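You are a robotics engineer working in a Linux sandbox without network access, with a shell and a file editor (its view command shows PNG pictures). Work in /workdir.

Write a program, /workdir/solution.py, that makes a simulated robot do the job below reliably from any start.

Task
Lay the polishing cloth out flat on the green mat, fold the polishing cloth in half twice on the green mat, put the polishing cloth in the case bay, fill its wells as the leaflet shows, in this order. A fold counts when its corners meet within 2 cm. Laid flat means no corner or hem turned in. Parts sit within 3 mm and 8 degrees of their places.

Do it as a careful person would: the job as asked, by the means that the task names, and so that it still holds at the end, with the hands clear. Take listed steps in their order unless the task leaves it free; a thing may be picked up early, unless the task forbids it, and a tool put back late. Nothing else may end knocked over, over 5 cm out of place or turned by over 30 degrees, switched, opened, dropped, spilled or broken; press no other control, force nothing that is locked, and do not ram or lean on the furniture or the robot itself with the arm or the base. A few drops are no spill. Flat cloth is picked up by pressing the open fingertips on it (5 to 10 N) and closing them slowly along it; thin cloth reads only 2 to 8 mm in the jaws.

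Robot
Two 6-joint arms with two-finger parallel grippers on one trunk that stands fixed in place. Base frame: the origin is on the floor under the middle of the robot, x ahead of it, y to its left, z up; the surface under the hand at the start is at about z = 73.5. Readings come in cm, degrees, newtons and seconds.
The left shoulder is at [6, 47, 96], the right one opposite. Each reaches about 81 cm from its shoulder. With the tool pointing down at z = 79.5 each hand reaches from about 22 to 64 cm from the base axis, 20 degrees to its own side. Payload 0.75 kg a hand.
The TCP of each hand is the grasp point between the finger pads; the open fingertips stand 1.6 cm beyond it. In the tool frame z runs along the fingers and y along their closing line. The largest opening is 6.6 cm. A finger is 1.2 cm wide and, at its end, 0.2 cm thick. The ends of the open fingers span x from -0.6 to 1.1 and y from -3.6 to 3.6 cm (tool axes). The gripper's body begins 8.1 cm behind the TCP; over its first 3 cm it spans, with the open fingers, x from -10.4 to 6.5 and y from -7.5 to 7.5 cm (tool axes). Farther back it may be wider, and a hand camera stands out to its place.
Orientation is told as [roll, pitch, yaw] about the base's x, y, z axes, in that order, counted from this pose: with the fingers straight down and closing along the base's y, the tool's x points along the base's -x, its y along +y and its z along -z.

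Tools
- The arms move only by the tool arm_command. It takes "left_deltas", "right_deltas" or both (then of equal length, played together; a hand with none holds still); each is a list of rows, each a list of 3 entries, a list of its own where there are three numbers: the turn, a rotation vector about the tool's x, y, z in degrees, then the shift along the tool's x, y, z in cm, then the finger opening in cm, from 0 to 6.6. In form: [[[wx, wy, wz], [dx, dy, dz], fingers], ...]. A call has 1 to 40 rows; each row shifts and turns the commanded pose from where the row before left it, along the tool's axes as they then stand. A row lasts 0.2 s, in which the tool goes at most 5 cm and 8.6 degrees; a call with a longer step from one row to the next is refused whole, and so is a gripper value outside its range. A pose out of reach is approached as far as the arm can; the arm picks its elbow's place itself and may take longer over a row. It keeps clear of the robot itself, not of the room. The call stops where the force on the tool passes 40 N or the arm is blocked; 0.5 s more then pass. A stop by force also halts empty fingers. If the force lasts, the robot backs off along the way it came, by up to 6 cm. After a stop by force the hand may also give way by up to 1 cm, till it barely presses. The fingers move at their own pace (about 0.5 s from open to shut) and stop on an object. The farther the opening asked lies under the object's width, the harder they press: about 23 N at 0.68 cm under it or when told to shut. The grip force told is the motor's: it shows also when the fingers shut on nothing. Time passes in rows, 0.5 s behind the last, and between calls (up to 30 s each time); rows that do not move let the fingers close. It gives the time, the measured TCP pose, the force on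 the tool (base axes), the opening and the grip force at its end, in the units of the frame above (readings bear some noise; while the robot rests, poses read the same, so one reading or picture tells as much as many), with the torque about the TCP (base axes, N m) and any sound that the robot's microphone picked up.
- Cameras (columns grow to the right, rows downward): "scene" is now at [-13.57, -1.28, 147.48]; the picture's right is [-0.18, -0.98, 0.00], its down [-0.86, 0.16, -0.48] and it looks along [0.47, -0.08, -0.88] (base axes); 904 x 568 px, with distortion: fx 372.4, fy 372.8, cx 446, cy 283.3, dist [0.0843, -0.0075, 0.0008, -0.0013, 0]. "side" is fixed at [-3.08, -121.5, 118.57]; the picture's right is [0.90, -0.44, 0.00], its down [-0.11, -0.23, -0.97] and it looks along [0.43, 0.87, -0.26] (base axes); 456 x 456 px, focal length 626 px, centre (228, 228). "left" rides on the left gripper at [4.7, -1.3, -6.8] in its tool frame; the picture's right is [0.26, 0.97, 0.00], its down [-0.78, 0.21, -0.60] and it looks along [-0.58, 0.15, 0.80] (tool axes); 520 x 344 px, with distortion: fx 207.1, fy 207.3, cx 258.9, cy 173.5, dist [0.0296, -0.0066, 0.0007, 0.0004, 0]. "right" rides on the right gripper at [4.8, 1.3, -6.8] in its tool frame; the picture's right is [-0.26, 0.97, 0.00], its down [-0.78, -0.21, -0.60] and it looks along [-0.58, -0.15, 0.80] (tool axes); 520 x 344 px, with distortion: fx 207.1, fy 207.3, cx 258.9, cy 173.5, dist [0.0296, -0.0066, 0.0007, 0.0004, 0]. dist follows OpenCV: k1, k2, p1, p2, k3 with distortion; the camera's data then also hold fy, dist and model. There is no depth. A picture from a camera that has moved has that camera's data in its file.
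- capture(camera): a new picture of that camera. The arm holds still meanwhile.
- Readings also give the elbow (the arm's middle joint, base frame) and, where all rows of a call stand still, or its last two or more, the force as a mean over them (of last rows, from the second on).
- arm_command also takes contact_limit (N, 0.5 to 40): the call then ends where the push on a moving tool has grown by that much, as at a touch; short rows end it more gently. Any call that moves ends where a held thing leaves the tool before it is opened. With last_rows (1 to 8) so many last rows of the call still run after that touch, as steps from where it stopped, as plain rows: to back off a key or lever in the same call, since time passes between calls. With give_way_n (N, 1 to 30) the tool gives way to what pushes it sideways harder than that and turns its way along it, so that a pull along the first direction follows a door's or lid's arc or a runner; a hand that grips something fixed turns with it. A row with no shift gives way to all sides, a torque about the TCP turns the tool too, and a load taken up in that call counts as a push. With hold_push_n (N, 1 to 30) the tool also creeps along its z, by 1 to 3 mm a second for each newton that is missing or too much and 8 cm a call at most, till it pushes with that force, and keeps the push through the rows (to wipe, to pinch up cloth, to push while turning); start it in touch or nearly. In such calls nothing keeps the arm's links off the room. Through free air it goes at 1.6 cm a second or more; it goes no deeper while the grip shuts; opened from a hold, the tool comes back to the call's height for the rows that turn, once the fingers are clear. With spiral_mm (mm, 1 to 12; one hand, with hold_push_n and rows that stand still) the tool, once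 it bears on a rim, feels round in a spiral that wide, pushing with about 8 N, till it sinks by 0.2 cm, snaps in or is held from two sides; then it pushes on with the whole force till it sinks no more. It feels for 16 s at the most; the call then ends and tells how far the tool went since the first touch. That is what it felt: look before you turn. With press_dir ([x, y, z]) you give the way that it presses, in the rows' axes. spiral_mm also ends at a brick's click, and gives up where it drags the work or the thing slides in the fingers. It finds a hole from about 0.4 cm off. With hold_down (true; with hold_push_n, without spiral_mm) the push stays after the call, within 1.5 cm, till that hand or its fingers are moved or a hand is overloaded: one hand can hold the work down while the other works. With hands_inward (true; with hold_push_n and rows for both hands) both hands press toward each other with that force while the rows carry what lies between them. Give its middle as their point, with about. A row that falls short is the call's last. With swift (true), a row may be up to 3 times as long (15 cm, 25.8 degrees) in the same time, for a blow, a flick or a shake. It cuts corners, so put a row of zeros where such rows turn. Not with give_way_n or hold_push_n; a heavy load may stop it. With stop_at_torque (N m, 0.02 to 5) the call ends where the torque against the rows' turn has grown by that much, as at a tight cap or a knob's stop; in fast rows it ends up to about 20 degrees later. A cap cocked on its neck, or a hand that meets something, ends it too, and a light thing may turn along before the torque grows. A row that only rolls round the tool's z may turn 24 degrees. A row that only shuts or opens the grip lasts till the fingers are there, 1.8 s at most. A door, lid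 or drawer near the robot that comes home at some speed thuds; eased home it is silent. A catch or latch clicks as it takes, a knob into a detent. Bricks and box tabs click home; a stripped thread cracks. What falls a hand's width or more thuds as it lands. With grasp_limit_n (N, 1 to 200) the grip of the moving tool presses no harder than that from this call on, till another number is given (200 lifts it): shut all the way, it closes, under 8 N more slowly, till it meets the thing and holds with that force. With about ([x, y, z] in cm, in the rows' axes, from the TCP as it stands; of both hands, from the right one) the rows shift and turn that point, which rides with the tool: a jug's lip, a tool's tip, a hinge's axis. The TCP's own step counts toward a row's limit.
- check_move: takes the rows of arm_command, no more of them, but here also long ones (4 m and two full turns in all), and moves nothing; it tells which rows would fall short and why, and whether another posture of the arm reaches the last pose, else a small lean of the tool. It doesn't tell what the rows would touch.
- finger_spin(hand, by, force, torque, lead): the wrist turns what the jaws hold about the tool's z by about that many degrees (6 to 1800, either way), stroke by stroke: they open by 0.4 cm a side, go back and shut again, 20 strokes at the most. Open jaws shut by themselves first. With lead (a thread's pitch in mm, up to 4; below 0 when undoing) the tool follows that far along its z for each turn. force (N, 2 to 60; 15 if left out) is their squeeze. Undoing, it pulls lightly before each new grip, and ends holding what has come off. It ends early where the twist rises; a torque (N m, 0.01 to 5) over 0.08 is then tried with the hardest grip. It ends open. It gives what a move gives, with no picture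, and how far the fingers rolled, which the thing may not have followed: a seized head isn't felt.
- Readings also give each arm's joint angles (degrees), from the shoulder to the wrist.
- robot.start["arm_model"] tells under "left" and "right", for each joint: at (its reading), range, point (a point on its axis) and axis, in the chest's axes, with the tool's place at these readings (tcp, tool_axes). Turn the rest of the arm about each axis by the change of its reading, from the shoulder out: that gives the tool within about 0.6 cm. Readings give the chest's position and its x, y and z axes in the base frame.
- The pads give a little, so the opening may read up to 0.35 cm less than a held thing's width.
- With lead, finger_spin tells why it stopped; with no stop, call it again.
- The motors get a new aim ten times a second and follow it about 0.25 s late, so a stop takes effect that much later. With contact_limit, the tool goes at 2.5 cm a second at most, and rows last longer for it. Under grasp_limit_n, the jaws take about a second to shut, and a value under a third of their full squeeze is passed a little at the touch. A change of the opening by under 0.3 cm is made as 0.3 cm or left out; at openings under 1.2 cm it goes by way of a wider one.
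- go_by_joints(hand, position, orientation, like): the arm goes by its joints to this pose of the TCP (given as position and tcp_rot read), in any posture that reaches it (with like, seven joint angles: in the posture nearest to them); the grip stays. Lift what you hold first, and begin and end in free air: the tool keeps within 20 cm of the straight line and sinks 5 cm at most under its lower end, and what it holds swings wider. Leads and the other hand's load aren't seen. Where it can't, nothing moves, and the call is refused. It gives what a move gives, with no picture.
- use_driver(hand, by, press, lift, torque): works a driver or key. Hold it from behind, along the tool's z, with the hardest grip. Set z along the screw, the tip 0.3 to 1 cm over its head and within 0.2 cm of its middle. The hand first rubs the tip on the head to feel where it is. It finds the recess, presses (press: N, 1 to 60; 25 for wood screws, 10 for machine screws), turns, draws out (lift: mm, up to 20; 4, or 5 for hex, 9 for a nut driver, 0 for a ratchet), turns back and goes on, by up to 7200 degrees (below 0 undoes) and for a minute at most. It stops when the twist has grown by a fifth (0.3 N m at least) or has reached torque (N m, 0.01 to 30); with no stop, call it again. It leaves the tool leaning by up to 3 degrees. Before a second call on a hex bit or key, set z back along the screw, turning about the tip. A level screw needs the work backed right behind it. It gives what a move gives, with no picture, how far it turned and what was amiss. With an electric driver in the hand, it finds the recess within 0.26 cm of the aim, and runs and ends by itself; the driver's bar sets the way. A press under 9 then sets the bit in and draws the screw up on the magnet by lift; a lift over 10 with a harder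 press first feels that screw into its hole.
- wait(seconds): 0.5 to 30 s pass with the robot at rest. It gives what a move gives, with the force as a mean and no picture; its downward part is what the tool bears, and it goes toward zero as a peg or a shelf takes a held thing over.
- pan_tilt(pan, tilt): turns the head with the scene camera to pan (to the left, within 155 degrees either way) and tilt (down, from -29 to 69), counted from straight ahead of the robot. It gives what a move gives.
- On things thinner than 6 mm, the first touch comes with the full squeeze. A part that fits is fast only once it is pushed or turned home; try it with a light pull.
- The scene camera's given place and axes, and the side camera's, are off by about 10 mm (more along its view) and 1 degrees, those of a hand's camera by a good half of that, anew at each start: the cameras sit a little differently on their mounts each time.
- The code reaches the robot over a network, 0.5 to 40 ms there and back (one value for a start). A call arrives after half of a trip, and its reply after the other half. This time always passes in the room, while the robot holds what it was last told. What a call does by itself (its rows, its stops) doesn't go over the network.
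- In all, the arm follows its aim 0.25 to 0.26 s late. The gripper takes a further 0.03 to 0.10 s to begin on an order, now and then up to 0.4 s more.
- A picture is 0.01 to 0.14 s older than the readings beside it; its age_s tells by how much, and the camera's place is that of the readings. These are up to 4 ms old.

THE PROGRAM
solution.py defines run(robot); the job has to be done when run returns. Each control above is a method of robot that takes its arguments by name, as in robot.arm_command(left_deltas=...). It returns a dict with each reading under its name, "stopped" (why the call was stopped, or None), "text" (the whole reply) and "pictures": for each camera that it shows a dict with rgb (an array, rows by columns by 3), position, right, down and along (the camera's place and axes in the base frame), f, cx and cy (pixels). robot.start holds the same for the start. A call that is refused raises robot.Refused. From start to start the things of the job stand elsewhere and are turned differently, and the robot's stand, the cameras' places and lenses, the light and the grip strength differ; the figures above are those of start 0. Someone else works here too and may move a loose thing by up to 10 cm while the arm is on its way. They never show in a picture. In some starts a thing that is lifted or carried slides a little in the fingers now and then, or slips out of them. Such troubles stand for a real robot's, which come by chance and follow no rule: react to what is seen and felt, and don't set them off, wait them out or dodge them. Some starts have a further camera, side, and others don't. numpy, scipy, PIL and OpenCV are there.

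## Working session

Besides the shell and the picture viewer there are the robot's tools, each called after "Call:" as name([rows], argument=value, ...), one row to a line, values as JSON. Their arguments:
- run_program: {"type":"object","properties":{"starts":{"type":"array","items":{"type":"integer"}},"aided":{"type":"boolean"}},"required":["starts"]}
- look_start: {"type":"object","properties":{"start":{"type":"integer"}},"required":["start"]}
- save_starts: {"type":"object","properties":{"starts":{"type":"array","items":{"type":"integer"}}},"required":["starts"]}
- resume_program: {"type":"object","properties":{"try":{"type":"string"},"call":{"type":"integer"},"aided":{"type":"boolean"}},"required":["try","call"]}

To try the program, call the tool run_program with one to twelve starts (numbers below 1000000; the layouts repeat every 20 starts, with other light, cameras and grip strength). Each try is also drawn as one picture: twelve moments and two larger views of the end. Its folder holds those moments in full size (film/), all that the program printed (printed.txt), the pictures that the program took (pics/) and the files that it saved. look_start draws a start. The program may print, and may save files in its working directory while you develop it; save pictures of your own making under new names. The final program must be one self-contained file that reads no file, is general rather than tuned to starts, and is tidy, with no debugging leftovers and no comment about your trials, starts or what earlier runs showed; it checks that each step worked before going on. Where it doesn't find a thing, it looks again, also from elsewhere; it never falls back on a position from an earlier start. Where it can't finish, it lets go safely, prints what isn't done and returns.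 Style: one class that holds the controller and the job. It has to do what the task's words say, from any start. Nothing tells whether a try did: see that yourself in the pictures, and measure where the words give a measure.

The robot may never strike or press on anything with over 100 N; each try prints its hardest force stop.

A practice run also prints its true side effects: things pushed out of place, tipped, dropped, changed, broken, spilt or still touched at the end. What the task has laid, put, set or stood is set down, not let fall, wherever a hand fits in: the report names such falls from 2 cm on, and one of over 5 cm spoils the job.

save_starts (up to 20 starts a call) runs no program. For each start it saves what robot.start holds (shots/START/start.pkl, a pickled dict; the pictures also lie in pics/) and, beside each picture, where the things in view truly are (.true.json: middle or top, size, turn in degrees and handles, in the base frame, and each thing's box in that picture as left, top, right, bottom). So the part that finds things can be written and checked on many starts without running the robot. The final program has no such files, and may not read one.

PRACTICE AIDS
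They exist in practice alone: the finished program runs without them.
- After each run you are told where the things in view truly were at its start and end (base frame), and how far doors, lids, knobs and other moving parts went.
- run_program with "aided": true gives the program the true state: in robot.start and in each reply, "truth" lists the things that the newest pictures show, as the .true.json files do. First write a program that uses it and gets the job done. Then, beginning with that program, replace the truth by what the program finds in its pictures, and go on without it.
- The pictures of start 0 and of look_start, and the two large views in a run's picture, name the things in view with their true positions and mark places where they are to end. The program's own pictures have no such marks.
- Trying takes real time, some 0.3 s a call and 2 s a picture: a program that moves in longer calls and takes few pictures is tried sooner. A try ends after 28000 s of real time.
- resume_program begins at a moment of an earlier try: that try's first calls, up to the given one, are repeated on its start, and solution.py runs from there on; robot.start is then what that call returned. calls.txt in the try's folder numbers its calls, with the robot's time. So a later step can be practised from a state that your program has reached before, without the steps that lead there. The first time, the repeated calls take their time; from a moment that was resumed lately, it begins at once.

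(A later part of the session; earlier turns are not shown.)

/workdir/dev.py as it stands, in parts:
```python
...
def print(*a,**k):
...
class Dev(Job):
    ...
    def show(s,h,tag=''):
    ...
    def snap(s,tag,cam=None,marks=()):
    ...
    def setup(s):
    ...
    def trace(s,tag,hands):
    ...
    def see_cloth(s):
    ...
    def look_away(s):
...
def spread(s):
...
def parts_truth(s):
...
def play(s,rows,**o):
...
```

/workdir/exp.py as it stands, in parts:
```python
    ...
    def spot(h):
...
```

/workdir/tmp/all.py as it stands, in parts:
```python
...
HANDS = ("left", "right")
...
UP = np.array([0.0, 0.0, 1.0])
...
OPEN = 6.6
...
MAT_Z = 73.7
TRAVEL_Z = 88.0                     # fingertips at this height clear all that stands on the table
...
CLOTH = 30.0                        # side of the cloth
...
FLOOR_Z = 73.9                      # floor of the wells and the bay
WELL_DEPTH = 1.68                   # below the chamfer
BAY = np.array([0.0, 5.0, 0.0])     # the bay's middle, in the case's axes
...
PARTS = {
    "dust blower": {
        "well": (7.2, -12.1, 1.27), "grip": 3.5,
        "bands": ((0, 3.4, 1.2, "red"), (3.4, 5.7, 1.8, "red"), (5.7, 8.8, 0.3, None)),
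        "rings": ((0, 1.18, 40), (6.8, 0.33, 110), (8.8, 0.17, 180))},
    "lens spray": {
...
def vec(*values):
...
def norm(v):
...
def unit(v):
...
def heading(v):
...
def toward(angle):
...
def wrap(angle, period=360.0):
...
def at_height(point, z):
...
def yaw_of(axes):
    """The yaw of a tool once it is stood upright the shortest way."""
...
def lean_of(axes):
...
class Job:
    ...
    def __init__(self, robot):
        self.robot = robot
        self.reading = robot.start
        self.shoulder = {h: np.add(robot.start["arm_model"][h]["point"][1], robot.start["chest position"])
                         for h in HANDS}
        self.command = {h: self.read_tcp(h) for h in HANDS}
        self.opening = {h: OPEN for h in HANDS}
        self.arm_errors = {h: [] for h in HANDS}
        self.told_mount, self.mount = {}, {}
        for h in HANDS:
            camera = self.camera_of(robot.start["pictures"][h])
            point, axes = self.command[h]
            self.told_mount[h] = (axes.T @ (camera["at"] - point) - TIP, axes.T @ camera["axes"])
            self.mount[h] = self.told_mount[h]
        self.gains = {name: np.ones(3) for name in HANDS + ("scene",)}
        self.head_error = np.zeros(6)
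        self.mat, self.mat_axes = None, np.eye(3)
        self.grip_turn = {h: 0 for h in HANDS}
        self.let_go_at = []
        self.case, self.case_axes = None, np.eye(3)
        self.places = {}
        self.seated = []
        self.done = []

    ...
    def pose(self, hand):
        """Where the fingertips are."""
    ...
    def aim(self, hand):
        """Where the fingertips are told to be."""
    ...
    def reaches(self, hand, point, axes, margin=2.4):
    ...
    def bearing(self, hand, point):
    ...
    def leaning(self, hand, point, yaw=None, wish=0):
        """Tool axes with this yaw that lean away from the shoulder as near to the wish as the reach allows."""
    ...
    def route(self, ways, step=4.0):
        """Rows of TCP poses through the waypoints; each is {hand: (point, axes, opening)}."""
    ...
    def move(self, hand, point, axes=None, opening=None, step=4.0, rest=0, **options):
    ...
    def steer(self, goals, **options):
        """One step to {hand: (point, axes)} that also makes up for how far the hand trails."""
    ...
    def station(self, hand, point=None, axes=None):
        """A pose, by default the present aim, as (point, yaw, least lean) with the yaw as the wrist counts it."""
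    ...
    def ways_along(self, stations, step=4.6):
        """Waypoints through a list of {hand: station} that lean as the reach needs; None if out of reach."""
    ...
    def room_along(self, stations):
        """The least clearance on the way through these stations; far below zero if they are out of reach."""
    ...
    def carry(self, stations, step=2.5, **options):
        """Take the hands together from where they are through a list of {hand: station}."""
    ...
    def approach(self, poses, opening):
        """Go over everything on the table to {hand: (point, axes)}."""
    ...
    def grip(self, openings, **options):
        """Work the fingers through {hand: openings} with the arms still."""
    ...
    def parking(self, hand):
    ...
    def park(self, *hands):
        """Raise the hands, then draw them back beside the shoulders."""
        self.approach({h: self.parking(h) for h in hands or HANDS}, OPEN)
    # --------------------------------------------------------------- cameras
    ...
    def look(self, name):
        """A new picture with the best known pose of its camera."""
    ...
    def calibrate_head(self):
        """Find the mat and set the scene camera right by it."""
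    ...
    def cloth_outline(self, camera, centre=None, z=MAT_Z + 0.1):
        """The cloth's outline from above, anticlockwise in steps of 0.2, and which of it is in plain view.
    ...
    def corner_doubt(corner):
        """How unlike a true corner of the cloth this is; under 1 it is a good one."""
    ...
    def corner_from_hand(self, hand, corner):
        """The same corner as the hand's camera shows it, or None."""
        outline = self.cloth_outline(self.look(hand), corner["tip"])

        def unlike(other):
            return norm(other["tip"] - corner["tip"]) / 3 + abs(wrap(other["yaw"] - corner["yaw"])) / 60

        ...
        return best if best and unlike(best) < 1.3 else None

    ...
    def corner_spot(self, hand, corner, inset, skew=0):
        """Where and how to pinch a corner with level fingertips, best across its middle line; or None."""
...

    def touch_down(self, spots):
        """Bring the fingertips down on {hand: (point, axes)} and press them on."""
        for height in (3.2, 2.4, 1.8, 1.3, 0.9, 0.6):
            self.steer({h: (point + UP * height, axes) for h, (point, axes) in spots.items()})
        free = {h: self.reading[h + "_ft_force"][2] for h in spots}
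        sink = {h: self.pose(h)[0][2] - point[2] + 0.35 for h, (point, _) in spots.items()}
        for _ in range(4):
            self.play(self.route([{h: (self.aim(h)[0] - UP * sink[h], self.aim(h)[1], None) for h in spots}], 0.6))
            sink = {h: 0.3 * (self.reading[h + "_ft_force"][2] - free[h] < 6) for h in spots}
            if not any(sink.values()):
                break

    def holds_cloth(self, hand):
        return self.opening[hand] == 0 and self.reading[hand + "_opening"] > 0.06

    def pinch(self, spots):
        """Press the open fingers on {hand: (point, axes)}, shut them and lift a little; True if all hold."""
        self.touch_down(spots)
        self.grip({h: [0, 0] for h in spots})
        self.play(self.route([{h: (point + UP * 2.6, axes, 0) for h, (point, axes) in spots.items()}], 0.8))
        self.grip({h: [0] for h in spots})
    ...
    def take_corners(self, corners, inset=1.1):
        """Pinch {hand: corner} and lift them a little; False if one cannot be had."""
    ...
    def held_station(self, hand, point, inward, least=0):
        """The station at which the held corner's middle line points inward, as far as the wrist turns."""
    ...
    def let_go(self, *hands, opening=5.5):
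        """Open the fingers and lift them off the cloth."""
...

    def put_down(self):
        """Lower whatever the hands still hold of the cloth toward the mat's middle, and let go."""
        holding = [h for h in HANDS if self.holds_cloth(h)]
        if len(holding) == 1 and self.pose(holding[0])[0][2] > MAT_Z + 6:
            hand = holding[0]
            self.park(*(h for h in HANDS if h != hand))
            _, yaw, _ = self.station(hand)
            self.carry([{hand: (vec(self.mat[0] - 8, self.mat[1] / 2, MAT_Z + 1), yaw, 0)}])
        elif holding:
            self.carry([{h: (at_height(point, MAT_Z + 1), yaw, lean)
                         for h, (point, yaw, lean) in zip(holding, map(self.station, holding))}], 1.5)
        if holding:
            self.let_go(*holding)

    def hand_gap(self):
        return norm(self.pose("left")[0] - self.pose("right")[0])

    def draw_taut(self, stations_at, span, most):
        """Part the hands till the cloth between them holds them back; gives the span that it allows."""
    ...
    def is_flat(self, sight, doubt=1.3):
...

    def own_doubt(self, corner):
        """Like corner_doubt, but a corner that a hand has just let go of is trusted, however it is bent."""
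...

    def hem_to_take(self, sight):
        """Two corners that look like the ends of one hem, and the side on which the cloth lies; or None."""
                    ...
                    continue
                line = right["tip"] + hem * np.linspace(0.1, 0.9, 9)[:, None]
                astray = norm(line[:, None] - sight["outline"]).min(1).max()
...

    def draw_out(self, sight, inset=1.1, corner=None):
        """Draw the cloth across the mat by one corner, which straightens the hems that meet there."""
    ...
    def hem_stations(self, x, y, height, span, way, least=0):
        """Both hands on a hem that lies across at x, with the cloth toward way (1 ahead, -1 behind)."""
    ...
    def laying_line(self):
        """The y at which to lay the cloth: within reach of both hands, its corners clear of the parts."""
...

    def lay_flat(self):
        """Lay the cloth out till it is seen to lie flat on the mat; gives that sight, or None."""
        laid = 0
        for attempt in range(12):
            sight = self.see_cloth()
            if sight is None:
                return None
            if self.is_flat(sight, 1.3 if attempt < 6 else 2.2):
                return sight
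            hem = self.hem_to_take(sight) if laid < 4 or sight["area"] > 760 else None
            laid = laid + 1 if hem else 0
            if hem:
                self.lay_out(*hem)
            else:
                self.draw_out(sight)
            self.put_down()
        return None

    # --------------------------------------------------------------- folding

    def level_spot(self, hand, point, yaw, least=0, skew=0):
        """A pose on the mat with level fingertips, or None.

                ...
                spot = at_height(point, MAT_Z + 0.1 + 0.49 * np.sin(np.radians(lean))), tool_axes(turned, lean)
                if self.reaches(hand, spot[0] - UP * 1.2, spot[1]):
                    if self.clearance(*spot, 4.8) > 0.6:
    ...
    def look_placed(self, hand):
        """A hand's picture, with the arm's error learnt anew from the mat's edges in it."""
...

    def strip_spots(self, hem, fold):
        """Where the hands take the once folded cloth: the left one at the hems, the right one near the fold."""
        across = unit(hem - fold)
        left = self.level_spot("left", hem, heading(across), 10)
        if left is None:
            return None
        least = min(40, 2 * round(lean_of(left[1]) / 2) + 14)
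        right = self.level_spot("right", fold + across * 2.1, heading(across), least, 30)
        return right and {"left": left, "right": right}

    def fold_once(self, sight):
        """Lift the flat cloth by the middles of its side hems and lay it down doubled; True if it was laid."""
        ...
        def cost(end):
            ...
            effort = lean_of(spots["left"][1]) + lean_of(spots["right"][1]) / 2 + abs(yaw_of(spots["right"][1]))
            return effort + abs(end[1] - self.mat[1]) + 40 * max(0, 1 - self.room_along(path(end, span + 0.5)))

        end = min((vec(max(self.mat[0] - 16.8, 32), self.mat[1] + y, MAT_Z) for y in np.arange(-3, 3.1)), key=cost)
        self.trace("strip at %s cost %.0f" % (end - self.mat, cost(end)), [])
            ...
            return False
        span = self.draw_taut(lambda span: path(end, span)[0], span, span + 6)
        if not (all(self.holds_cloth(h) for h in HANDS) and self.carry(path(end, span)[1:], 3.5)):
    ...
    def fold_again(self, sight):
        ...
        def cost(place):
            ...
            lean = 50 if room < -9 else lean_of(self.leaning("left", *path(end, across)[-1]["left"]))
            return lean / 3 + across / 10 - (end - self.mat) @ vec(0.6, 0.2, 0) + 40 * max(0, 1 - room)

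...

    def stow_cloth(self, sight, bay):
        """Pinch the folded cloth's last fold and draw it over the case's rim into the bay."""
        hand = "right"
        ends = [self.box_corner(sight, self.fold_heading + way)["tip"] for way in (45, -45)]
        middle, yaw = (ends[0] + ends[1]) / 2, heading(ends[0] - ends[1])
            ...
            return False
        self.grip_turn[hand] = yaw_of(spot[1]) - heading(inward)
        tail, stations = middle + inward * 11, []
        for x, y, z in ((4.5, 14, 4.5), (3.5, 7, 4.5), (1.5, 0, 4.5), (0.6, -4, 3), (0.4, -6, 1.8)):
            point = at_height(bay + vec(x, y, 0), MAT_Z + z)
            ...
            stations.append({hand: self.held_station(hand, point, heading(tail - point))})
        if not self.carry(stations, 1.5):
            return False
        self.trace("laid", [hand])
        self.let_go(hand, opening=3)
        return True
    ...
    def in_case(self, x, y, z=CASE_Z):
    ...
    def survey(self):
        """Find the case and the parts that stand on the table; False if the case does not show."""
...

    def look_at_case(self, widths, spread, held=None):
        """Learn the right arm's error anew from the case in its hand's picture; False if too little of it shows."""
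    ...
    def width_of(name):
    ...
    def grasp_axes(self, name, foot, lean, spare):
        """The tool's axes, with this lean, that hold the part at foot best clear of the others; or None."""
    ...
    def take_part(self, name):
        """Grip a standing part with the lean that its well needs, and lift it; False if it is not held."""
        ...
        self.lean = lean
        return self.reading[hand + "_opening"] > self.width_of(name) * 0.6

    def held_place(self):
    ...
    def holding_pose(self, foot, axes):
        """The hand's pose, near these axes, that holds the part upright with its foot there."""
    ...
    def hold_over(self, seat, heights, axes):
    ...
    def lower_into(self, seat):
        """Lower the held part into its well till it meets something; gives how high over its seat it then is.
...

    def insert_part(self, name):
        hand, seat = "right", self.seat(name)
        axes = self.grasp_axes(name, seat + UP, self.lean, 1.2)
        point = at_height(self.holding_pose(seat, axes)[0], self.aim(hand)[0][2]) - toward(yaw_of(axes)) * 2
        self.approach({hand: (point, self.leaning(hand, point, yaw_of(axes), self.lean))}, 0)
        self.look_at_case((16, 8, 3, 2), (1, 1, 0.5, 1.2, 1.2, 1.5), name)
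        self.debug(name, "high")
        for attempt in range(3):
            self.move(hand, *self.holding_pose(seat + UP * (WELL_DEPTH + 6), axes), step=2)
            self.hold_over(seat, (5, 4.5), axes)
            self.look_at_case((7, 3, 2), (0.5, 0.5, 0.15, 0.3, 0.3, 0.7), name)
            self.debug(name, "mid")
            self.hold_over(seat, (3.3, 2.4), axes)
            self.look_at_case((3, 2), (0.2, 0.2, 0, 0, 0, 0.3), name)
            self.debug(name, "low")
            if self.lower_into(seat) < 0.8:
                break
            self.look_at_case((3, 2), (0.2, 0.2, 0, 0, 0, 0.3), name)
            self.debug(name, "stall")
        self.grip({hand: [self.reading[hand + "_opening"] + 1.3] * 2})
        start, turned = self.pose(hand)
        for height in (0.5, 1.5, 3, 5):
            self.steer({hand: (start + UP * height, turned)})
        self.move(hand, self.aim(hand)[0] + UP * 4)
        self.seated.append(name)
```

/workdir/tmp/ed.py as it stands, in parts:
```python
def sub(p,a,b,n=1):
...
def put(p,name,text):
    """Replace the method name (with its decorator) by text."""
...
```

```bash
cd /workdir; cat dev.py; cat solution.py; cat tmp/ed.py; cat lg.py tm.py dv.py; nproc; free -g
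```

```text
import glob,sys,time,pickle
_src=''.join(open(f).read() for f in sorted(glob.glob('/workdir/src/[0-9]*.py')))
exec(compile(_src,'/workdir/tmp/all.py','exec'))
try: open('/workdir/tmp/all.py','w').write(_src)
except OSError: pass
np.set_printoptions(precision=2,suppress=True,linewidth=200)
def rpy(R): return Rotation.from_matrix(R@TOOL_DOWN).as_euler('xyz',degrees=True)
import builtins
def print(*a,**k):
    with open('log.txt','a') as f: builtins.print(*a,**k,file=f)
class Spy:
    """Robot wrapper that keeps the truth and prints stops."""
    def __init__(s,robot):
        s.r=robot; s.start=robot.start; s.Refused=robot.Refused; s.truth=robot.start.get('truth'); s.n=0; s.clock=0
    def __getattr__(s,name):
        def call(**kw):
            r=getattr(s.r,name)(**kw); s.n+=1; s.clock=r.get('clock',s.clock)
            if name=='capture' and 'truth' in r: s.truth=r['truth']
            if r.get('stopped'): print(f'  [{s.n}] STOP',r['stopped'][:160])
            if name=='arm_command':
                for l in r['text'].split('\n'):
                    if not l.startswith(('left_','right_','clock','chest','head','left joints allow','right joints allow','truth','stops so far')) and not r.get('stopped') and l.strip(): print(f'  [{s.n}] TEXT',l[:250])
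            return r
        return call
class Dev(Job):
    def __init__(s,robot):
        super().__init__(Spy(robot)); s.k=0
    def thing(s,name):
        for t in s.robot.truth or []:
            if t['name']==name: return t
    def show(s,h,tag=''):
        r=s.reading; p,R=s.pose(h); a,B=s.aim(h)
        print(f"[{s.robot.n}] {tag} t={r['clock']} {h} aim {a} {rpy(B).round()} off {p-a} F {r[h+'_ft_force']} op {r[h+'_opening']} gf {r[h+'_grip_force']}")
    def offset(s):
        t=s.thing('green mat'); return s.mat-np.array(t['top']) if t else np.zeros(3)
    def corners(s):
        t=s.thing('polishing cloth'); return t and np.array(t['own_corners'])+s.offset()
    def topview(s,cam,x0=-26,x1=24,y0=-44,y1=46,res=0.125,z=73.8):
        X=np.stack(np.meshgrid(np.arange(x1,x0,-res)+s.mat[0],np.arange(y1,y0,-res)+s.mat[1],[z],indexing='ij'),-1)[:,:,0]
        im=np.clip(s.sample(cam['rgb'],s.project(cam,X)),0,255).astype(np.uint8)[...,::-1].copy()
        return im,lambda p:(int((s.mat[1]+y1-p[1])/res),int((s.mat[0]+x1-p[0])/res))
    def snap(s,tag,cam=None,marks=()):
        cam=cam or s.look('scene'); im,px=s.topview(cam); c=s.corners(); t=s.thing('polishing cloth')
        if c is not None:
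            for i,p in enumerate(c): cv2.circle(im,px(p),2,(255,0,0),-1); cv2.putText(im,str(i),px(p),0,.5,(255,255,255))
            print(f'[{s.robot.n}] SNAP {s.k} {tag} t={s.robot.clock}',(c-s.mat).round(1).tolist(),'top',t['top_z'],'open',t['lies_open'])
        for p,d in marks: cv2.circle(im,px(p),5,(0,255,255) if d<1.2 else (0,0,255),1)
        cv2.putText(im,f'{s.k} {tag}',(3,16),0,.6,(0,255,255),2); cv2.imwrite(f'top_{s.k:02d}.png',im)
        pickle.dump((tag,dict(cam,rgb=np.clip(cam['rgb'],0,255).astype(np.uint8)),s.mat,s.mat_axes,c,t),open(f'snap_{s.k:02d}.pkl','wb')); s.k+=1
        pickle.dump(({k:v for k,v in s.__dict__.items() if k!='robot'},s.robot.n,s.robot.truth),open(f'state_{s.k-1:02d}.pkl','wb'))
        return cam
    @classmethod
    def restore(cls,robot,folder,k):
        s=cls.__new__(cls); d,n,t=pickle.load(open(f'/workdir/runs/{folder}/state_{k:02d}.pkl','rb')); s.__dict__.update(dict(dict(places={},seated=[],case=None,case_axes=np.eye(3)),**d)); s.robot=Spy(robot); s.robot.n=n; s.robot.truth=t
        for h in HANDS:
            if norm(s.pose(h)[0]-s.aim(h)[0])>3: s.command[h]=s.read_tcp(h)
        return s
    def setup(s):
        s.park(); assert s.calibrate_head()
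        for h in HANDS: assert s.calibrate_arm(h); print(h,s.mount[h][0]-s.told_mount[h][0],[e for _,e in s.arm_errors[h]])
        print('mat',s.mat,rotvec(s.mat_axes),'offset',s.offset(),'head',s.head_error,s.gains)
    def side(s,tag):
        try: cv2.imwrite(f'side_{tag}.png',np.asarray(s.robot.capture(camera='side')['pictures']['side']['rgb'])[...,::-1])
        except Exception as e: pass
    def trace(s,tag,hands):
        r=s.reading
        print(f"[{s.robot.n}] {tag} t={r['clock']}",*[f"| {h[0]} at {(s.pose(h)[0]-s.mat).round(1)} lag {(s.aim(h)[0]-s.pose(h)[0]).round(1)} yaw {yaw_of(s.pose(h)[1]):.0f} lean {np.degrees(np.arccos(-s.pose(h)[1][2,2])):.0f} F {r[h+'_ft_force']} op {r[h+'_opening']} gf {r[h+'_grip_force']}" for h in hands])
        if tag in ('hang',): s.side(f'{s.robot.n:03d}')
    def see_cloth(s):
        s.park(); cam=s.look('scene'); look=s.look; park=s.park
        s.look=lambda n:cam; s.park=lambda:None
        try: r=super().see_cloth()
        finally: del s.look, s.park
        s.snap('see',cam,[(k['tip'],s.corner_doubt(k)) for k in r['corners']] if r else ())
        if r: print('    area %.0f sides %.1f %.1f over %.1f'%(r['area'],*r['sides'],s.overhang(r)),*[f"| {(k['tip']-s.mat)[:2].round(1)} y{k['yaw']:.0f} a{k['angle']:.0f} b{k['blunt']:.1f} r{k['runs'][0]:.0f},{k['runs'][1]:.0f} d{s.corner_doubt(k):.1f}" for k in r['corners'][:4]])
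        return r
    def shot(s,h,tag,centre=None,half=55,zoom=3):
        """Upright close-up from a hand's camera, saved as cu_NN.png."""
        cam=s.look(h); c=s.project(cam,s.pose(h)[0] if centre is None else centre)
        im=cv2.getRectSubPix(np.clip(255*(cam['rgb']/255)**0.7,0,255).astype(np.uint8),(2*half,2*half),tuple(np.clip(c,0,519).astype(float)))[::-1,::-1,::-1]
        im=cv2.resize(im,(250,250),interpolation=cv2.INTER_CUBIC); cv2.putText(im,tag,(3,14),0,.45,(0,255,255))
        cv2.imwrite(f'cu_{len(glob.glob("cu_*.png")):02d}.png',im)
    def look_away(s):
        s.park(); s.robot.pan_tilt(pan=150,tilt=-20)
def variant():
    import os
    n=len(glob.glob('/workdir/tmp/var_*')); open(f'/workdir/tmp/var_{n}','w').close(); return n
def near(cs,p): return min(cs,key=lambda k:norm((k['tip']-p)[:2]))
def view(s,name,tag,centre,half=14):
    """Crop of half cm round a point from any camera, saved as a close-up."""
    cam=s.camera_of(s.robot.capture(camera=name)['pictures'][name]) if name=='side' else s.look(name)
    c=s.project(cam,centre); n=int(cam['lens'][0,0]*half/((centre-cam['at'])@cam['axes'][:,2]))
    im=cv2.getRectSubPix(np.clip(255*(cam['rgb']/255)**0.8,0,255).astype(np.uint8),(2*n,2*n),tuple(c.astype(float)))[...,::-1]
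    if name in HANDS: im=im[::-1,::-1]
    im=cv2.resize(im,(250,250),interpolation=cv2.INTER_CUBIC); cv2.putText(im,tag,(3,14),0,.45,(0,255,255))
    cv2.imwrite(f'cu_{len(glob.glob("cu_*.png")):02d}.png',im)
def spread(s):
    c=s.corners(); print('SPREAD 3d %.2f 2d %.2f'%(norm(c[:,None]-c[None]).max(),norm((c[:,None]-c[None])[...,:2]).max()))
def truth(s):
    s.robot.capture(camera='scene'); return s.corners()
def save_pic(s,cam,tag):
    pickle.dump((dict(cam,rgb=np.clip(cam['rgb'],0,255).astype(np.uint8)),s.mat,s.mat_axes,s.corners(),s.reading[cam['name']+'_opening'] if cam['name'] in HANDS else 0),open(f'pic_{tag}.pkl','wb'))
def _debug(s,name,tag):
    cam=s.last_camera; im=np.clip(255*(cam['rgb']/255)**0.8,0,255).astype(np.uint8)[...,::-1].copy(); im=cv2.resize(im,None,fx=2,fy=2,interpolation=cv2.INTER_CUBIC)
    dot=lambda P,c:[cv2.circle(im,tuple((q*2+.5).round().astype(int).tolist()),0,c,-1) for q in np.clip(s.project(cam,P),-9,999)]
    for e in s.case_edges(cam): dot(e[0],(0,255,255))
    p,R=s.pose_behind(cam); f,a=p+R@s.held[0],R@s.held[1]; ring=np.array([turn(a*t)@unit(np.cross(a,vec(1,0,0))) for t in range(0,360,10)])
    for z,r,_ in PARTS[name]['rings']: dot(f+a*z+ring*r,(255,0,255))
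    im=im[::-1,::-1][190:,330:730].copy(); cv2.putText(im,name+' '+tag,(3,14),0,.5,(0,255,255)); cv2.imwrite(f'cu_{len(glob.glob("cu_*.png")):02d}.png',im)
    pickle.dump((name,tag,dict(cam,rgb=np.clip(cam['rgb'],0,255).astype(np.uint8)),{k:v for k,v in s.__dict__.items() if k not in('robot','last_camera')}),open(f'dbg_{len(glob.glob("dbg_*.pkl")):02d}.pkl','wb'))
Dev.debug=_debug
def parts_truth(s):
    s.robot.capture(camera='scene'); c=s.thing('optics care case')
    print('case',c and (c['centre'],c['yaw']),*[(t['name'][:7],(np.array(t['centre'])-(c['centre'] if c else 0))[:2].round(1).tolist(),t['foot_top_z'][0],t['tilt']) for t in s.robot.truth if t['name'] in ('lens spray','dust blower','swab tube','dusting brush','grease pot','colour filter')])
def jac(s,h):
    m=s.robot.start['arm_model'][h]; q=np.array(s.reading[h+'_joint angles'])-m['at']; R=np.eye(3); t=np.zeros(3); cols=[]; p=s.read_tcp(h)[0]-s.robot.start['chest position']
    for i in range(7):
        a=R@np.array(m['axis'][i],float); o=R@np.array(m['point'][i],float)+t
        if i!=2: cols.append(np.r_[np.cross(a,p-o)*np.pi/180,a])
        D=turn(a*q[i]); R=D@R; t=D@(t-o)+o
    return np.array(cols).T
_play=Job.play
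def play(s,rows,**o):
    r=_play(s,rows,**o)
    if getattr(s,'jlog',None) is not None:
        h='right'; p,R=s.read_tcp(h); c,C=s.command[h]; J=jac(s,h)
        s.jlog.append((s.robot.n,np.array(s.reading[h+'_joint angles'])[[0,1,3,4,5,6]],np.linalg.solve(J,np.r_[c-p,rotvec(C@R.T)]),J,p,R,s.reading[h+'_ft_force']))
    return r
Dev.play=play
import sys; sys.path.insert(0,'/workdir')
from dev import *
from dev import print
def run(robot):
    s=Dev.restore(robot,'067_start0',6)
    s.jlog=[]
    try:
        s.survey()
        p=s.in_case(-13,-8,90); s.approach({'right':(p,s.leaning('right',p,0))},OPEN); s.look_at_case((18,9,4,2),(1,1,.6,1.5,1.5,2))
        for name in PARTS:
            if s.take_part(name): s.insert_part(name)
            else: print('FAILED to take',name); break
            s.survey()
        s.park(); parts_truth(s)
    finally: pickle.dump(s.jlog,open('jlog.pkl','wb')); s.look_away()
def sub(p,a,b,n=1):
    p={'H':'src/00_head.py','A':'src/10_arms.py','C':'src/20_cams.py','CS':'src/30_cloth_sight.py','CH':'src/40_cloth_hand.py','FL':'src/45_flat.py','FO':'src/50_fold.py','S':'src/60_parts_sight.py','P':'src/70_parts.py','J':'src/90_job.py'}.get(p,p)
    t=open(p).read(); assert t.count(a)==n,(p,a,t.count(a)); open(p,'w').write(t.replace(a,b))
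def put(p,name,text):
    """Replace the method name (with its decorator) by text."""
    import re
    p={'H':'src/00_head.py','A':'src/10_arms.py','C':'src/20_cams.py','CS':'src/30_cloth_sight.py','CH':'src/40_cloth_hand.py','FL':'src/45_flat.py','FO':'src/50_fold.py','S':'src/60_parts_sight.py','P':'src/70_parts.py','J':'src/90_job.py'}.get(p,p)
    t=open(p).read(); m=re.search(r'(    @staticmethod\n)?    def %s\(.*?(?=\n\n    (?:def |@|# -)|\Z)'%name,t,re.S); assert m,name
    new=t[:m.start()]+text.strip('\n')+t[m.end():] if text.strip() else t[:m.start()].rstrip('\n')+t[m.end():]
    open(p,'w').write(new.rstrip('\n')+'\n')
# python3 lg.py run... : compact logs
import sys,re
for r in sys.argv[1:]:
    print('==',r)
    for l in open(f'runs/{r}/log.txt'):
        l=l.rstrip()
        if l.startswith(('left','right','mat ')): continue
        l=re.sub(r' t=[\d.]+','',l); l=re.sub(r' lag \[[^]]*\]','',l); l=re.sub(r' F \[[^]]*\]','',l); l=re.sub(r' r\d+,\d+','',l)
        l=re.sub(r'\[ +','[',l); l=re.sub(r' +',' ',l).replace(', ',',').replace('yaw ','y').replace('lean ','l').replace(' at ',' ')
        if l.startswith(' area'): l=re.sub(r' y-?\d+ a\d+ b[\d.]+','',l)
        print(l[:190])
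# python3 tm.py cols scale run[:k,k..] ... -> top views cropped round the mat
import sys,glob,cv2
from mont import mont
ims=[]
for a in sys.argv[3:]:
    r,*k=a.split(':'); f=sorted(glob.glob(f'runs/{r}/top_*.png'))
    if k: f=[f[int(i)] for i in k[0].split(',') if -len(f)<=int(i)<len(f)]
    for x in f:
        im=cv2.imread(x)[15:385,220:690].copy(); cv2.putText(im,r.split('start')[1]+' '+x[-6:-4],(3,16),0,.6,(0,255,255),2); ims.append(im)
mont(ims,int(sys.argv[1]),float(sys.argv[2]),'tmp/m.png')
# python3 dv.py run idx,idx.. [cols] : zoomed debug views with the models drawn
import sys,pickle,glob,cv2,numpy as np
from dev import *
from builtins import print
from mont import mont
def load(run,i):
    name,tag,cam,d=pickle.load(open(f'runs/{run}/dbg_{i:02d}.pkl','rb')); s=Job.__new__(Job); s.__dict__.update(d); cam['rgb']=cam['rgb'].astype(np.float32); return s,name,tag,cam
def draw(s,name,tag,cam,place=None,Z=3,box=(195,20,325,210)):
    im=np.clip(255*(cam['rgb']/255)**0.7,0,255).astype(np.uint8)[...,::-1].copy(); im=cv2.resize(im,None,fx=Z,fy=Z,interpolation=cv2.INTER_CUBIC)
    dot=lambda P,c:[cv2.circle(im,tuple(((q+.5)*Z-.5).round().astype(int).tolist()),1,c,-1) for q in np.clip(s.project(cam,P),-9,999)]
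    for e in s.case_edges(cam): dot(e[0],(0,255,255))
    p,R=s.pose_behind(cam); f,a=place or (p+R@s.held[0],R@s.held[1]); ring=np.array([turn(a*t)@unit(np.cross(a,vec(1,0,0))) for t in range(0,360,20)]); B=PARTS[name]['bands']
    for z,r,_ in PARTS[name]['rings']: dot(f+a*z+ring*r,(255,0,255))
    c=s.project(cam,p+R[:,2]*0.5).astype(int); im=np.pad(im,((200,200),(200,200),(0,0)))[200+(c[1]-70)*Z:200+(c[1]+100)*Z,200+(c[0]-65)*Z:200+(c[0]+65)*Z][::-1,::-1].copy(); cv2.putText(im,name+' '+tag,(3,16),0,.6,(0,255,255)); return im
if __name__=='__main__':
    mont([draw(*load(sys.argv[1],int(i))) for i in sys.argv[2].split(',')],int(sys.argv[3]) if len(sys.argv)>3 else 4,0.9,'tmp/m.png')
2
               total        used        free      shared  buff/cache   available
Mem:               3           0           3           0           0           3
Swap:              0           0           0
```

```bash
cd /workdir; cat > tmp/x.py <<'EOF'
exec(open('tmp/ed.py').read())
# ---- touch_down, draw_taut, corner look
put('CH','touch_down','''
    def touch_down(self, spots):
        """Bring the fingertips down on {hand: (point, axes)} and press them on."""
        for height in (3.2, 2.4, 1.8, 1.3):
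            self.steer({h: (point + UP * height, axes) for h, (point, axes) in spots.items()})
        free = {h: self.reading[h + "_ft_force"][2] for h in spots}
        steps = {h: np.clip(0.45 * (norm((spots[h][0] - self.shoulder[h])[:2]) / 50) ** 2, 0.18, 0.45) for h in spots}
        sunk = dict.fromkeys(spots, 0)
        while steps:
            before, way = {h: self.pose(h)[0] - spots[h][0] for h in steps}, {}
            for h, off in before.items():
                step = steps[h] * (1.6 if off[2] > 0.9 else 1)
                sunk[h] += step
                way[h] = (self.aim(h)[0] - UP * step - at_height(off, 0) * 0.6 * (off[2] > 0.6), self.aim(h)[1], None)
            self.play(self.route([way]))
            for h, off in before.items():
                push, height = self.reading[h + "_ft_force"][2] - free[h], self.pose(h)[0][2] - spots[h][0][2]
                if height < 0.7 and (push > 12 or push > 6 and off[2] - height < steps[h] / 2) or sunk[h] > 2.5:
                    del steps[h]
''')
put('CH','draw_taut','''
    def draw_taut(self, stations_at, span, most, lag):
        """Part the hands till the cloth between them holds them back by lag; gives the span that it allows."""
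        for span in np.arange(span, most, 0.7):
            if not self.carry([stations_at(span)], 1) or span - self.hand_gap() > lag:
                break
        return self.hand_gap() - 0.3
''')
sub('FO','path(end, span)[0], span, span + 6)','path(end, span)[0], span, span + 6, 1.9)')
sub('CS','outline = self.cloth_outline(self.look(hand), corner["tip"])','outline = self.cloth_outline(self.look_placed(hand), corner["tip"])')
# ---- lay_out
put('FL','lay_out','''
    def laying_path(self, span, way):
        """The stations that swing the hanging cloth's lower hem out and draw the rest flat behind it; or None."""
        y, height = self.laying_line(), CLOTH + 2.5
        start, end, run = (self.mat[0] + 15, self.mat[0] - 15.5, 12) if way > 0 else (self.mat[0] - 20, self.mat[0] + 11, 9)
        short = way * np.arange(0, 15, 0.5)
        end = next((x for x in end + short if self.ways_along([self.hem_stations(x, y, 0.3, span, way)] * 2)), end)
        for start in start - short:
            farthest = self.ways_along([self.hem_stations(start, y, height, span, way)] * 2)
            if farthest:
                lean = max(25, *(lean_of(axes) for _, axes, _ in farthest[0].values()))
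                path = [self.hem_stations(start - way * run, y, height, span, way, lean)]
                path += [self.hem_stations(start + (end - start) * part, y, z, span, way, lean * (1 - part))
                         for part, z in ((0, height), (0.8, 6), (0.93, 1.5), (1, 0.3))]
                if self.ways_along(path, 1) and self.ways_along(path, 4.6):
                    return path
        return None

    def lay_out(self, corners, way):
        """Hang the cloth from two corners and lay it down toward way."""
        path = self.take_corners(corners) and self.laying_path(CLOTH - 1, way)
        if not path:
            return
        x, y, _ = (path[0]["left"][0] + path[0]["right"][0]) / 2
        lifted = {h: (point + UP * 4, yaw, lean) for h, (point, yaw, lean) in zip(HANDS, map(self.station, HANDS))}
        gap = np.clip(self.hand_gap(), 20, 24)
        if not (self.carry([lifted, self.hem_stations(x, y, CLOTH - 7, gap, way, 25)], 3.5)
                and self.carry([self.hem_stations(x, y, CLOTH + 3, 25.5, way, 25)], 1.4)):
            return
        span = self.draw_taut(lambda span: self.hem_stations(x, y, CLOTH + 3, span, way, 25), 26.5, 35.5, 3.1)
        self.trace("hang %.1f" % span, HANDS)
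        if not all(self.holds_cloth(h) for h in HANDS):
            return
        if span > CLOTH + 1.2:      # these are opposite corners
            self.let_go("right")
            self.park("right")
            self.draw_down("left")
            return
        path = self.laying_path(CLOTH - 1 if span > CLOTH - 3.8 else span, way)
        if path and self.carry(path[:1], 1):
            self.carry(path[1:], 4.6)
        self.trace("laid", HANDS)
        if all(self.holds_cloth(h) and self.pose(h)[0][2] < MAT_Z + 3 for h in HANDS):
            self.let_go(*HANDS)
''')
put('FL','draw_out','''
    def drawing_goal(self):
        return vec(np.clip(self.mat[0] - 13, 34, 39), np.clip(self.mat[1] - 12, -5, 4), MAT_Z)

    def drag(self, hand):
        """Bring the held corner down at the drawing goal, so that the cloth trails behind it."""
        goal = self.drawing_goal()
        back = heading(self.aim(hand)[0] - goal)
        self.carry([{hand: self.held_station(hand, at_height(goal + toward(back) * gap, z), back)}
                    for gap, z in ((6, MAT_Z + 3), (2.5, MAT_Z + 0.8), (0, MAT_Z + 0.3))])
        self.trace("dragged", [hand])

    def draw_down(self, hand):
        """Let the cloth hang free from one hand, then draw it down across the mat: a true corner lands first."""
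        goal, (start, yaw, _) = self.drawing_goal(), self.station(hand)
        far = vec(self.mat[0] + 8, min(self.mat[1] + 33, goal[1] + 36), 0) if hand == "left" else vec(goal[0] + 12, goal[1] + 12, 0)
        out = self.bearing(hand, far)
        for share in np.arange(1, 0, -0.05):
            top = at_height(goal + (far - goal) * share, MAT_Z + 44)
            if self.carry([{hand: (at_height(start, max(start[2], MAT_Z + 8)), yaw, 0)},
                           {hand: (top, np.clip(yaw, out - 60, out + 60), 40)}]):
                break
        self.trace("top", [hand])
        self.lowest_at = at_height(self.pose(hand)[0], MAT_Z)
        self.drag(hand)

    def draw_out(self, sight, heaped):
        """Draw the cloth across the mat by one corner, which straightens the hems that meet there."""
        goal = self.drawing_goal()

        def cost(option):
            hand, c = option
            if self.lowest_at is not None:
                return -norm(c["tip"] - goal) / 4 + self.corner_doubt(c) / 10 + 3 * (hand == "right")
            return (self.corner_doubt(c) + abs(wrap(heading(c["tip"] - goal) - c["yaw"])) / 100
                    + (c["tip"][0] - goal[0]) / 30 + (hand == "right"))

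        options = [(h, c) for c in sight["corners"] for h in HANDS if self.corner_spot(h, c, 1.1)]
        for hand, corner in sorted(options, key=cost)[:3]:
            self.trace("draw out %s" % (corner["tip"] - self.mat), [])
            if self.take_corners({hand: corner}):
                self.true_corner = self.lowest_at is not None or self.corner_doubt(corner) < 1
                if heaped or hand == "right" or norm(self.aim(hand)[0] - goal) < 20:
                    self.draw_down(hand)
                else:
                    self.drag(hand)
                return
            self.park(hand)
''')
put('FL','lay_flat','''
    def lay_flat(self):
        """Lay the cloth out till it is seen to lie flat on the mat; gives that sight, or None."""
        laid, heaped = 0, False
        for attempt in range(14):
            sight = self.see_cloth()
            if sight is None:
                return None
            if self.is_flat(sight, 1.3 if attempt < 6 else 2.2):
                return sight
            if laid and sight["area"] < 650 or laid > 3 and sight["area"] < 760:
                heaped, self.true_corner = True, False
            hem = self.hem_to_take(sight, heaped) if self.true_corner or not heaped else None
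            laid = laid + 1 if hem else 0
            if hem:
                heaped, self.lowest_at = False, None
                self.lay_out(*hem)
            else:
                self.draw_out(sight, heaped or attempt > 1)
            self.put_down()
        return None
''')
sub('FL','def hem_to_take(self, sight):','def hem_to_take(self, sight, strict):')
sub('FL','''                line = right["tip"] + hem''','''                if strict and (norm(hem) < 25.5 or not (self.was_held(left) or self.was_held(right))):
                    continue
                line = right["tip"] + hem''')
put('FL','own_doubt','''
    def was_held(self, corner):
        return any(norm((corner["tip"] - point)[:2]) < 3.2 for point in self.let_go_at)

    def own_doubt(self, corner):
        """Like corner_doubt, but a corner that a hand has just let go of is trusted, however it is bent."""
        return min(self.corner_doubt(corner), 1.0 if self.was_held(corner) else np.inf)
''')
put('CH','put_down','''
    def put_down(self):
        """Lower whatever the hands still hold of the cloth, and let go."""
        holding = [h for h in HANDS if self.holds_cloth(h)]
        if len(holding) == 1 and self.pose(holding[0])[0][2] > MAT_Z + 6:
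            self.park(*(h for h in HANDS if h not in holding))
            self.draw_down(holding[0])
        if any(self.pose(h)[0][2] > MAT_Z + 1.5 for h in holding):
            for _ in range(2):
                points = {h: self.aim(h)[0] for h in holding}
                if self.carry([{h: (vec(min(p[0], self.mat[0]), p[1], MAT_Z + 1), self.station(h)[1], 0)
                                for h, p in points.items()}], 1.5):
                    break
        if holding:
            self.let_go(*holding)
''')
sub('H','''        self.let_go_at = []
''','''        self.let_go_at, self.lowest_at, self.true_corner = [], None, False
        self.fold_heading = 0
        self.held, self.lean = None, 0
''')
# ---- folds
sub('FO','def level_spot(self, hand, point, yaw, least=0, skew=0):','def level_spot(self, hand, point, yaw, least=0, skew=0, margin=2.4):')
sub('FO','if self.reaches(hand, spot[0] - UP * 1.2, spot[1]):','if self.reaches(hand, spot[0] - UP * 1.2, spot[1], margin):')
put('FO','strip_spots','''
    def strip_spots(self, hem, fold):
        """Where the hands take the once folded cloth: the left one at the hems, the right one near the fold."""
        across = unit(hem - fold)
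        left = self.level_spot("left", hem, heading(across), 10, 0, 1.7)
        if left is None:
            return None
        least = min(42, 2 * round(lean_of(left[1]) / 2) + (14 if lean_of(left[1]) < 13 else 16))
        right = self.level_spot("right", fold + across * 2.1, heading(across), least, 50, 1.7)
        return right and {"left": left, "right": right}
''')
sub('FO','''            return effort + abs(end[1] - self.mat[1]) + 40 * max(0, 1 - self.room_along(path(end, span + 0.5)))

        end = min((vec(max(self.mat[0] - 16.8, 32), self.mat[1] + y, MAT_Z) for y in np.arange(-3, 3.1)), key=cost)''',
'''            off = abs(end[1] - self.mat[1])
            brink = max(0, self.mat[0] - 16.8 - end[0]) * 5 + max(0, off - 3) * 8
            return effort + off + brink + 40 * max(0, 1 - self.room_along(path(end, span + 0.5)))

        end = min((vec(max(self.mat[0] - x, 32), self.mat[1] + y, MAT_Z) for x in (16.8, 17.8)
                   for y in (-3.6, -3, -2, -1, 0, 1, 2, 3, 3.6)), key=cost)''')
sub('FO','''            return lean / 3 + across / 10 -''','''            return (lean + (lean_of(spot[1]) if spot else 0) / 2) / 3 + across / 10 -''')
sub('FO','def stow_cloth(self, sight, bay):','def stow_cloth(self, sight):')
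sub('FO','''        hand = "right"
        ends = [self.box''','''        if not (self.survey() and self.place_by_case()):
            return False
        hand, bay = "right", self.in_case(*BAY[:2])
        case_error = self.arm_errors[hand][-1]
        ends = [self.box''')
sub('FO','''        self.grip_turn[hand] = yaw_of(spot[1]) - heading(inward)
''','''        self.grip_turn[hand] = yaw_of(spot[1]) - heading(inward)
        self.arm_errors[hand].append(case_error)
''')
sub('FO','((4.5, 14, 4.5), (3.5, 7, 4.5), (1.5, 0, 4.5), (0.6, -4, 3), (0.4, -6, 1.8))','((4.5, 14, 4.5), (3.5, 7, 4.5), (1.8, 0, 4.5), (1.2, -4, 3), (1, -6.8, 2))')
sub('FO','''        if not self.carry(stations, 1.5):
            return False
        self.trace("laid", [hand])''','''        if not self.carry(stations, 1.5):
            return False
        self.steer({hand: (point, self.aim(hand)[1])})
        self.trace("laid", [hand])''')
# ---- parts
sub('S','''    def look_at_case(self''','''    def place_by_case(self):
        """Look at the case with the right hand to learn that arm's error there; False if it does not show."""
        for x, y, z in ((-13, -8, 90), (-15, -3, 93), (-11, -13, 88)):
            point = self.in_case(x, y, z)
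            axes = self.leaning("right", point, 0)
            if axes is not None:
                self.approach({"right": (point, axes)}, None)
                if self.look_at_case((18, 9, 4, 2), (1, 1, 0.6, 1.5, 1.5, 2)):
                    return True
        return False

    def look_at_case(self''')
sub('A','''        self.approach({h: self.parking(h) for h in hands or HANDS}, OPEN)''','''        self.approach({h: self.parking(h) for h in hands or HANDS}, None if self.held else OPEN)''')
sub('P','''        return self.reading[hand + "_opening"] > self.width_of(name) * 0.6
''','''        return self.holds_part(name)

    def holds_part(self, name):
        if self.reading["right_opening"] < self.width_of(name) * 0.6:
            self.held = None
        return self.held is not None
''')
put('P','insert_part','''
    def insert_part(self, name):
        """Stand the held part in its well and let go; False if it is lost or does not go in."""
        hand = "right"
        for attempt in range(6):
            seat = self.seat(name)
            axes = self.grasp_axes(name, seat + UP, self.lean, 1.2)
            if attempt % 3 == 0:
                point = at_height(self.holding_pose(seat, axes)[0], TRAVEL_Z - 3 + PARTS[name]["grip"]) - toward(yaw_of(axes)) * 2
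                self.approach({hand: (point, self.leaning(hand, point, yaw_of(axes), self.lean))}, 0)
                if not self.holds_part(name):
                    return False
                self.look_at_case((16, 8, 3, 2), (1, 1, 0.5, 1.2, 1.2, 1.5), name)
                self.debug(name, "high")
            self.move(hand, *self.holding_pose(seat + UP * (WELL_DEPTH + 6), axes), step=2)
            self.hold_over(seat, (5, 4.5), axes)
            self.look_at_case((7, 3, 2), (0.5, 0.5, 0.15, 0.3, 0.3, 0.7), name)
            self.hold_over(seat, (3.3, 2.4), axes)
            self.look_at_case((3, 2), (0.2, 0.2, 0, 0, 0, 0.3), name)
            self.debug(name, "low")
            if not self.holds_part(name):
                return False
            if self.lower_into(seat) < 0.8:
                break
        else:
            return False
        self.release_part()
        return True

    def release_part(self):
        hand = "right"
        self.grip({hand: [self.reading[hand + "_opening"] + 1.3] * 2})
        self.held = None
        start, turned = self.pose(hand)
        for height in (0.5, 1.5, 3, 5):
            self.steer({hand: (start + UP * height, turned)})
        self.move(hand, self.aim(hand)[0] + UP * 4)
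''')
open('src/90_job.py','w').write('''
    # ---------------------------------------------------------------- the job

    def is_strip(self, sight):
        return 410 < sight["area"] < 485 and sight["sides"][0] < 16.7 and 27.5 < sight["sides"][1] < 31.8

    def is_square(self, sight):
        return 185 < sight["area"] < 255 and sight["sides"][1] < 17.5

    def cloth_in_bay(self):
        if not self.survey():
            return False
        bay = self.in_case(*BAY[:2], FLOOR_Z)
        outline = self.cloth_outline(self.look("scene"), bay, FLOOR_Z + 0.6)
        if outline is None:
            return False
        local = (outline[0] - bay) @ self.case_axes
        area = cv2.contourArea(local[:, :2].astype(np.float32))
        self.trace("in bay: area %.0f from %s to %s" % (area, local.min(0)[:2], local.max(0)[:2]), [])
        return area > 120 and np.abs(local[:, :2]).max() < 10.6

    def do_cloth(self):
        """Lay the cloth flat, fold it twice and stow it; a step that fails is tried again, or all from the start."""
        steps = ((self.is_flat, self.fold_once), (self.is_strip, self.fold_again), (self.is_square, self.stow_cloth))
        for _ in range(3):
            stage, sight = 0, self.lay_flat()
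            if sight is None:
                return False
            for _ in range(8):
                finished = steps[stage][1](sight)
                self.put_down()
                if stage == 2 and self.cloth_in_bay():
                    return True
                sight = self.see_cloth()
                if sight and finished and stage < 2 and steps[stage + 1][0](sight):
                    stage += 1
                elif not (sight and steps[stage][0](sight)):
                    break
        return False

    def fill_well(self, name):
        for _ in range(4):
            if self.survey() and name in self.places and self.take_part(name) and self.insert_part(name):
                self.seated.append(name)
                return True
            if self.held:
                return False
        return False

    def work(self):
        self.park()
        if not (self.calibrate_head() and all(map(self.calibrate_arm, HANDS)) and self.survey()):
            return
        if not self.do_cloth():
            return
        for name in PARTS:
            if not self.fill_well(name):
                return
''')
EOF
python3 - < tmp/x.py
cat > solution.py <<'EOF'
import sys; sys.path.insert(0,'/workdir')
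from dev import *
from dev import print
import traceback
def run(robot):
    s=Dev(robot)
    try:
        s.setup(); s.survey()
        ok=s.do_cloth(); print('CLOTH',ok); s.snap('end'); 
        if ok:
            spread(s)
            for name in PARTS:
                if not s.fill_well(name): print('FAILED',name); break
            s.park(); parts_truth(s); s.snap('final'); spread(s)
    except Exception: print(traceback.format_exc())
    finally: s.held=None; s.look_away()
EOF
python3 -c "import dev"
```

```text
(no output)
```

```bash
cd /workdir; sed -i 's/dict(dict(places={},seated=\[\],case=None,case_axes=np.eye(3)),\*\*d)/dict(dict(places={},seated=[],case=None,case_axes=np.eye(3),held=None,lean=0,lowest_at=None,true_corner=False),**d)/' dev.py; grep -c lowest_at dev.py
```

```text
1
```

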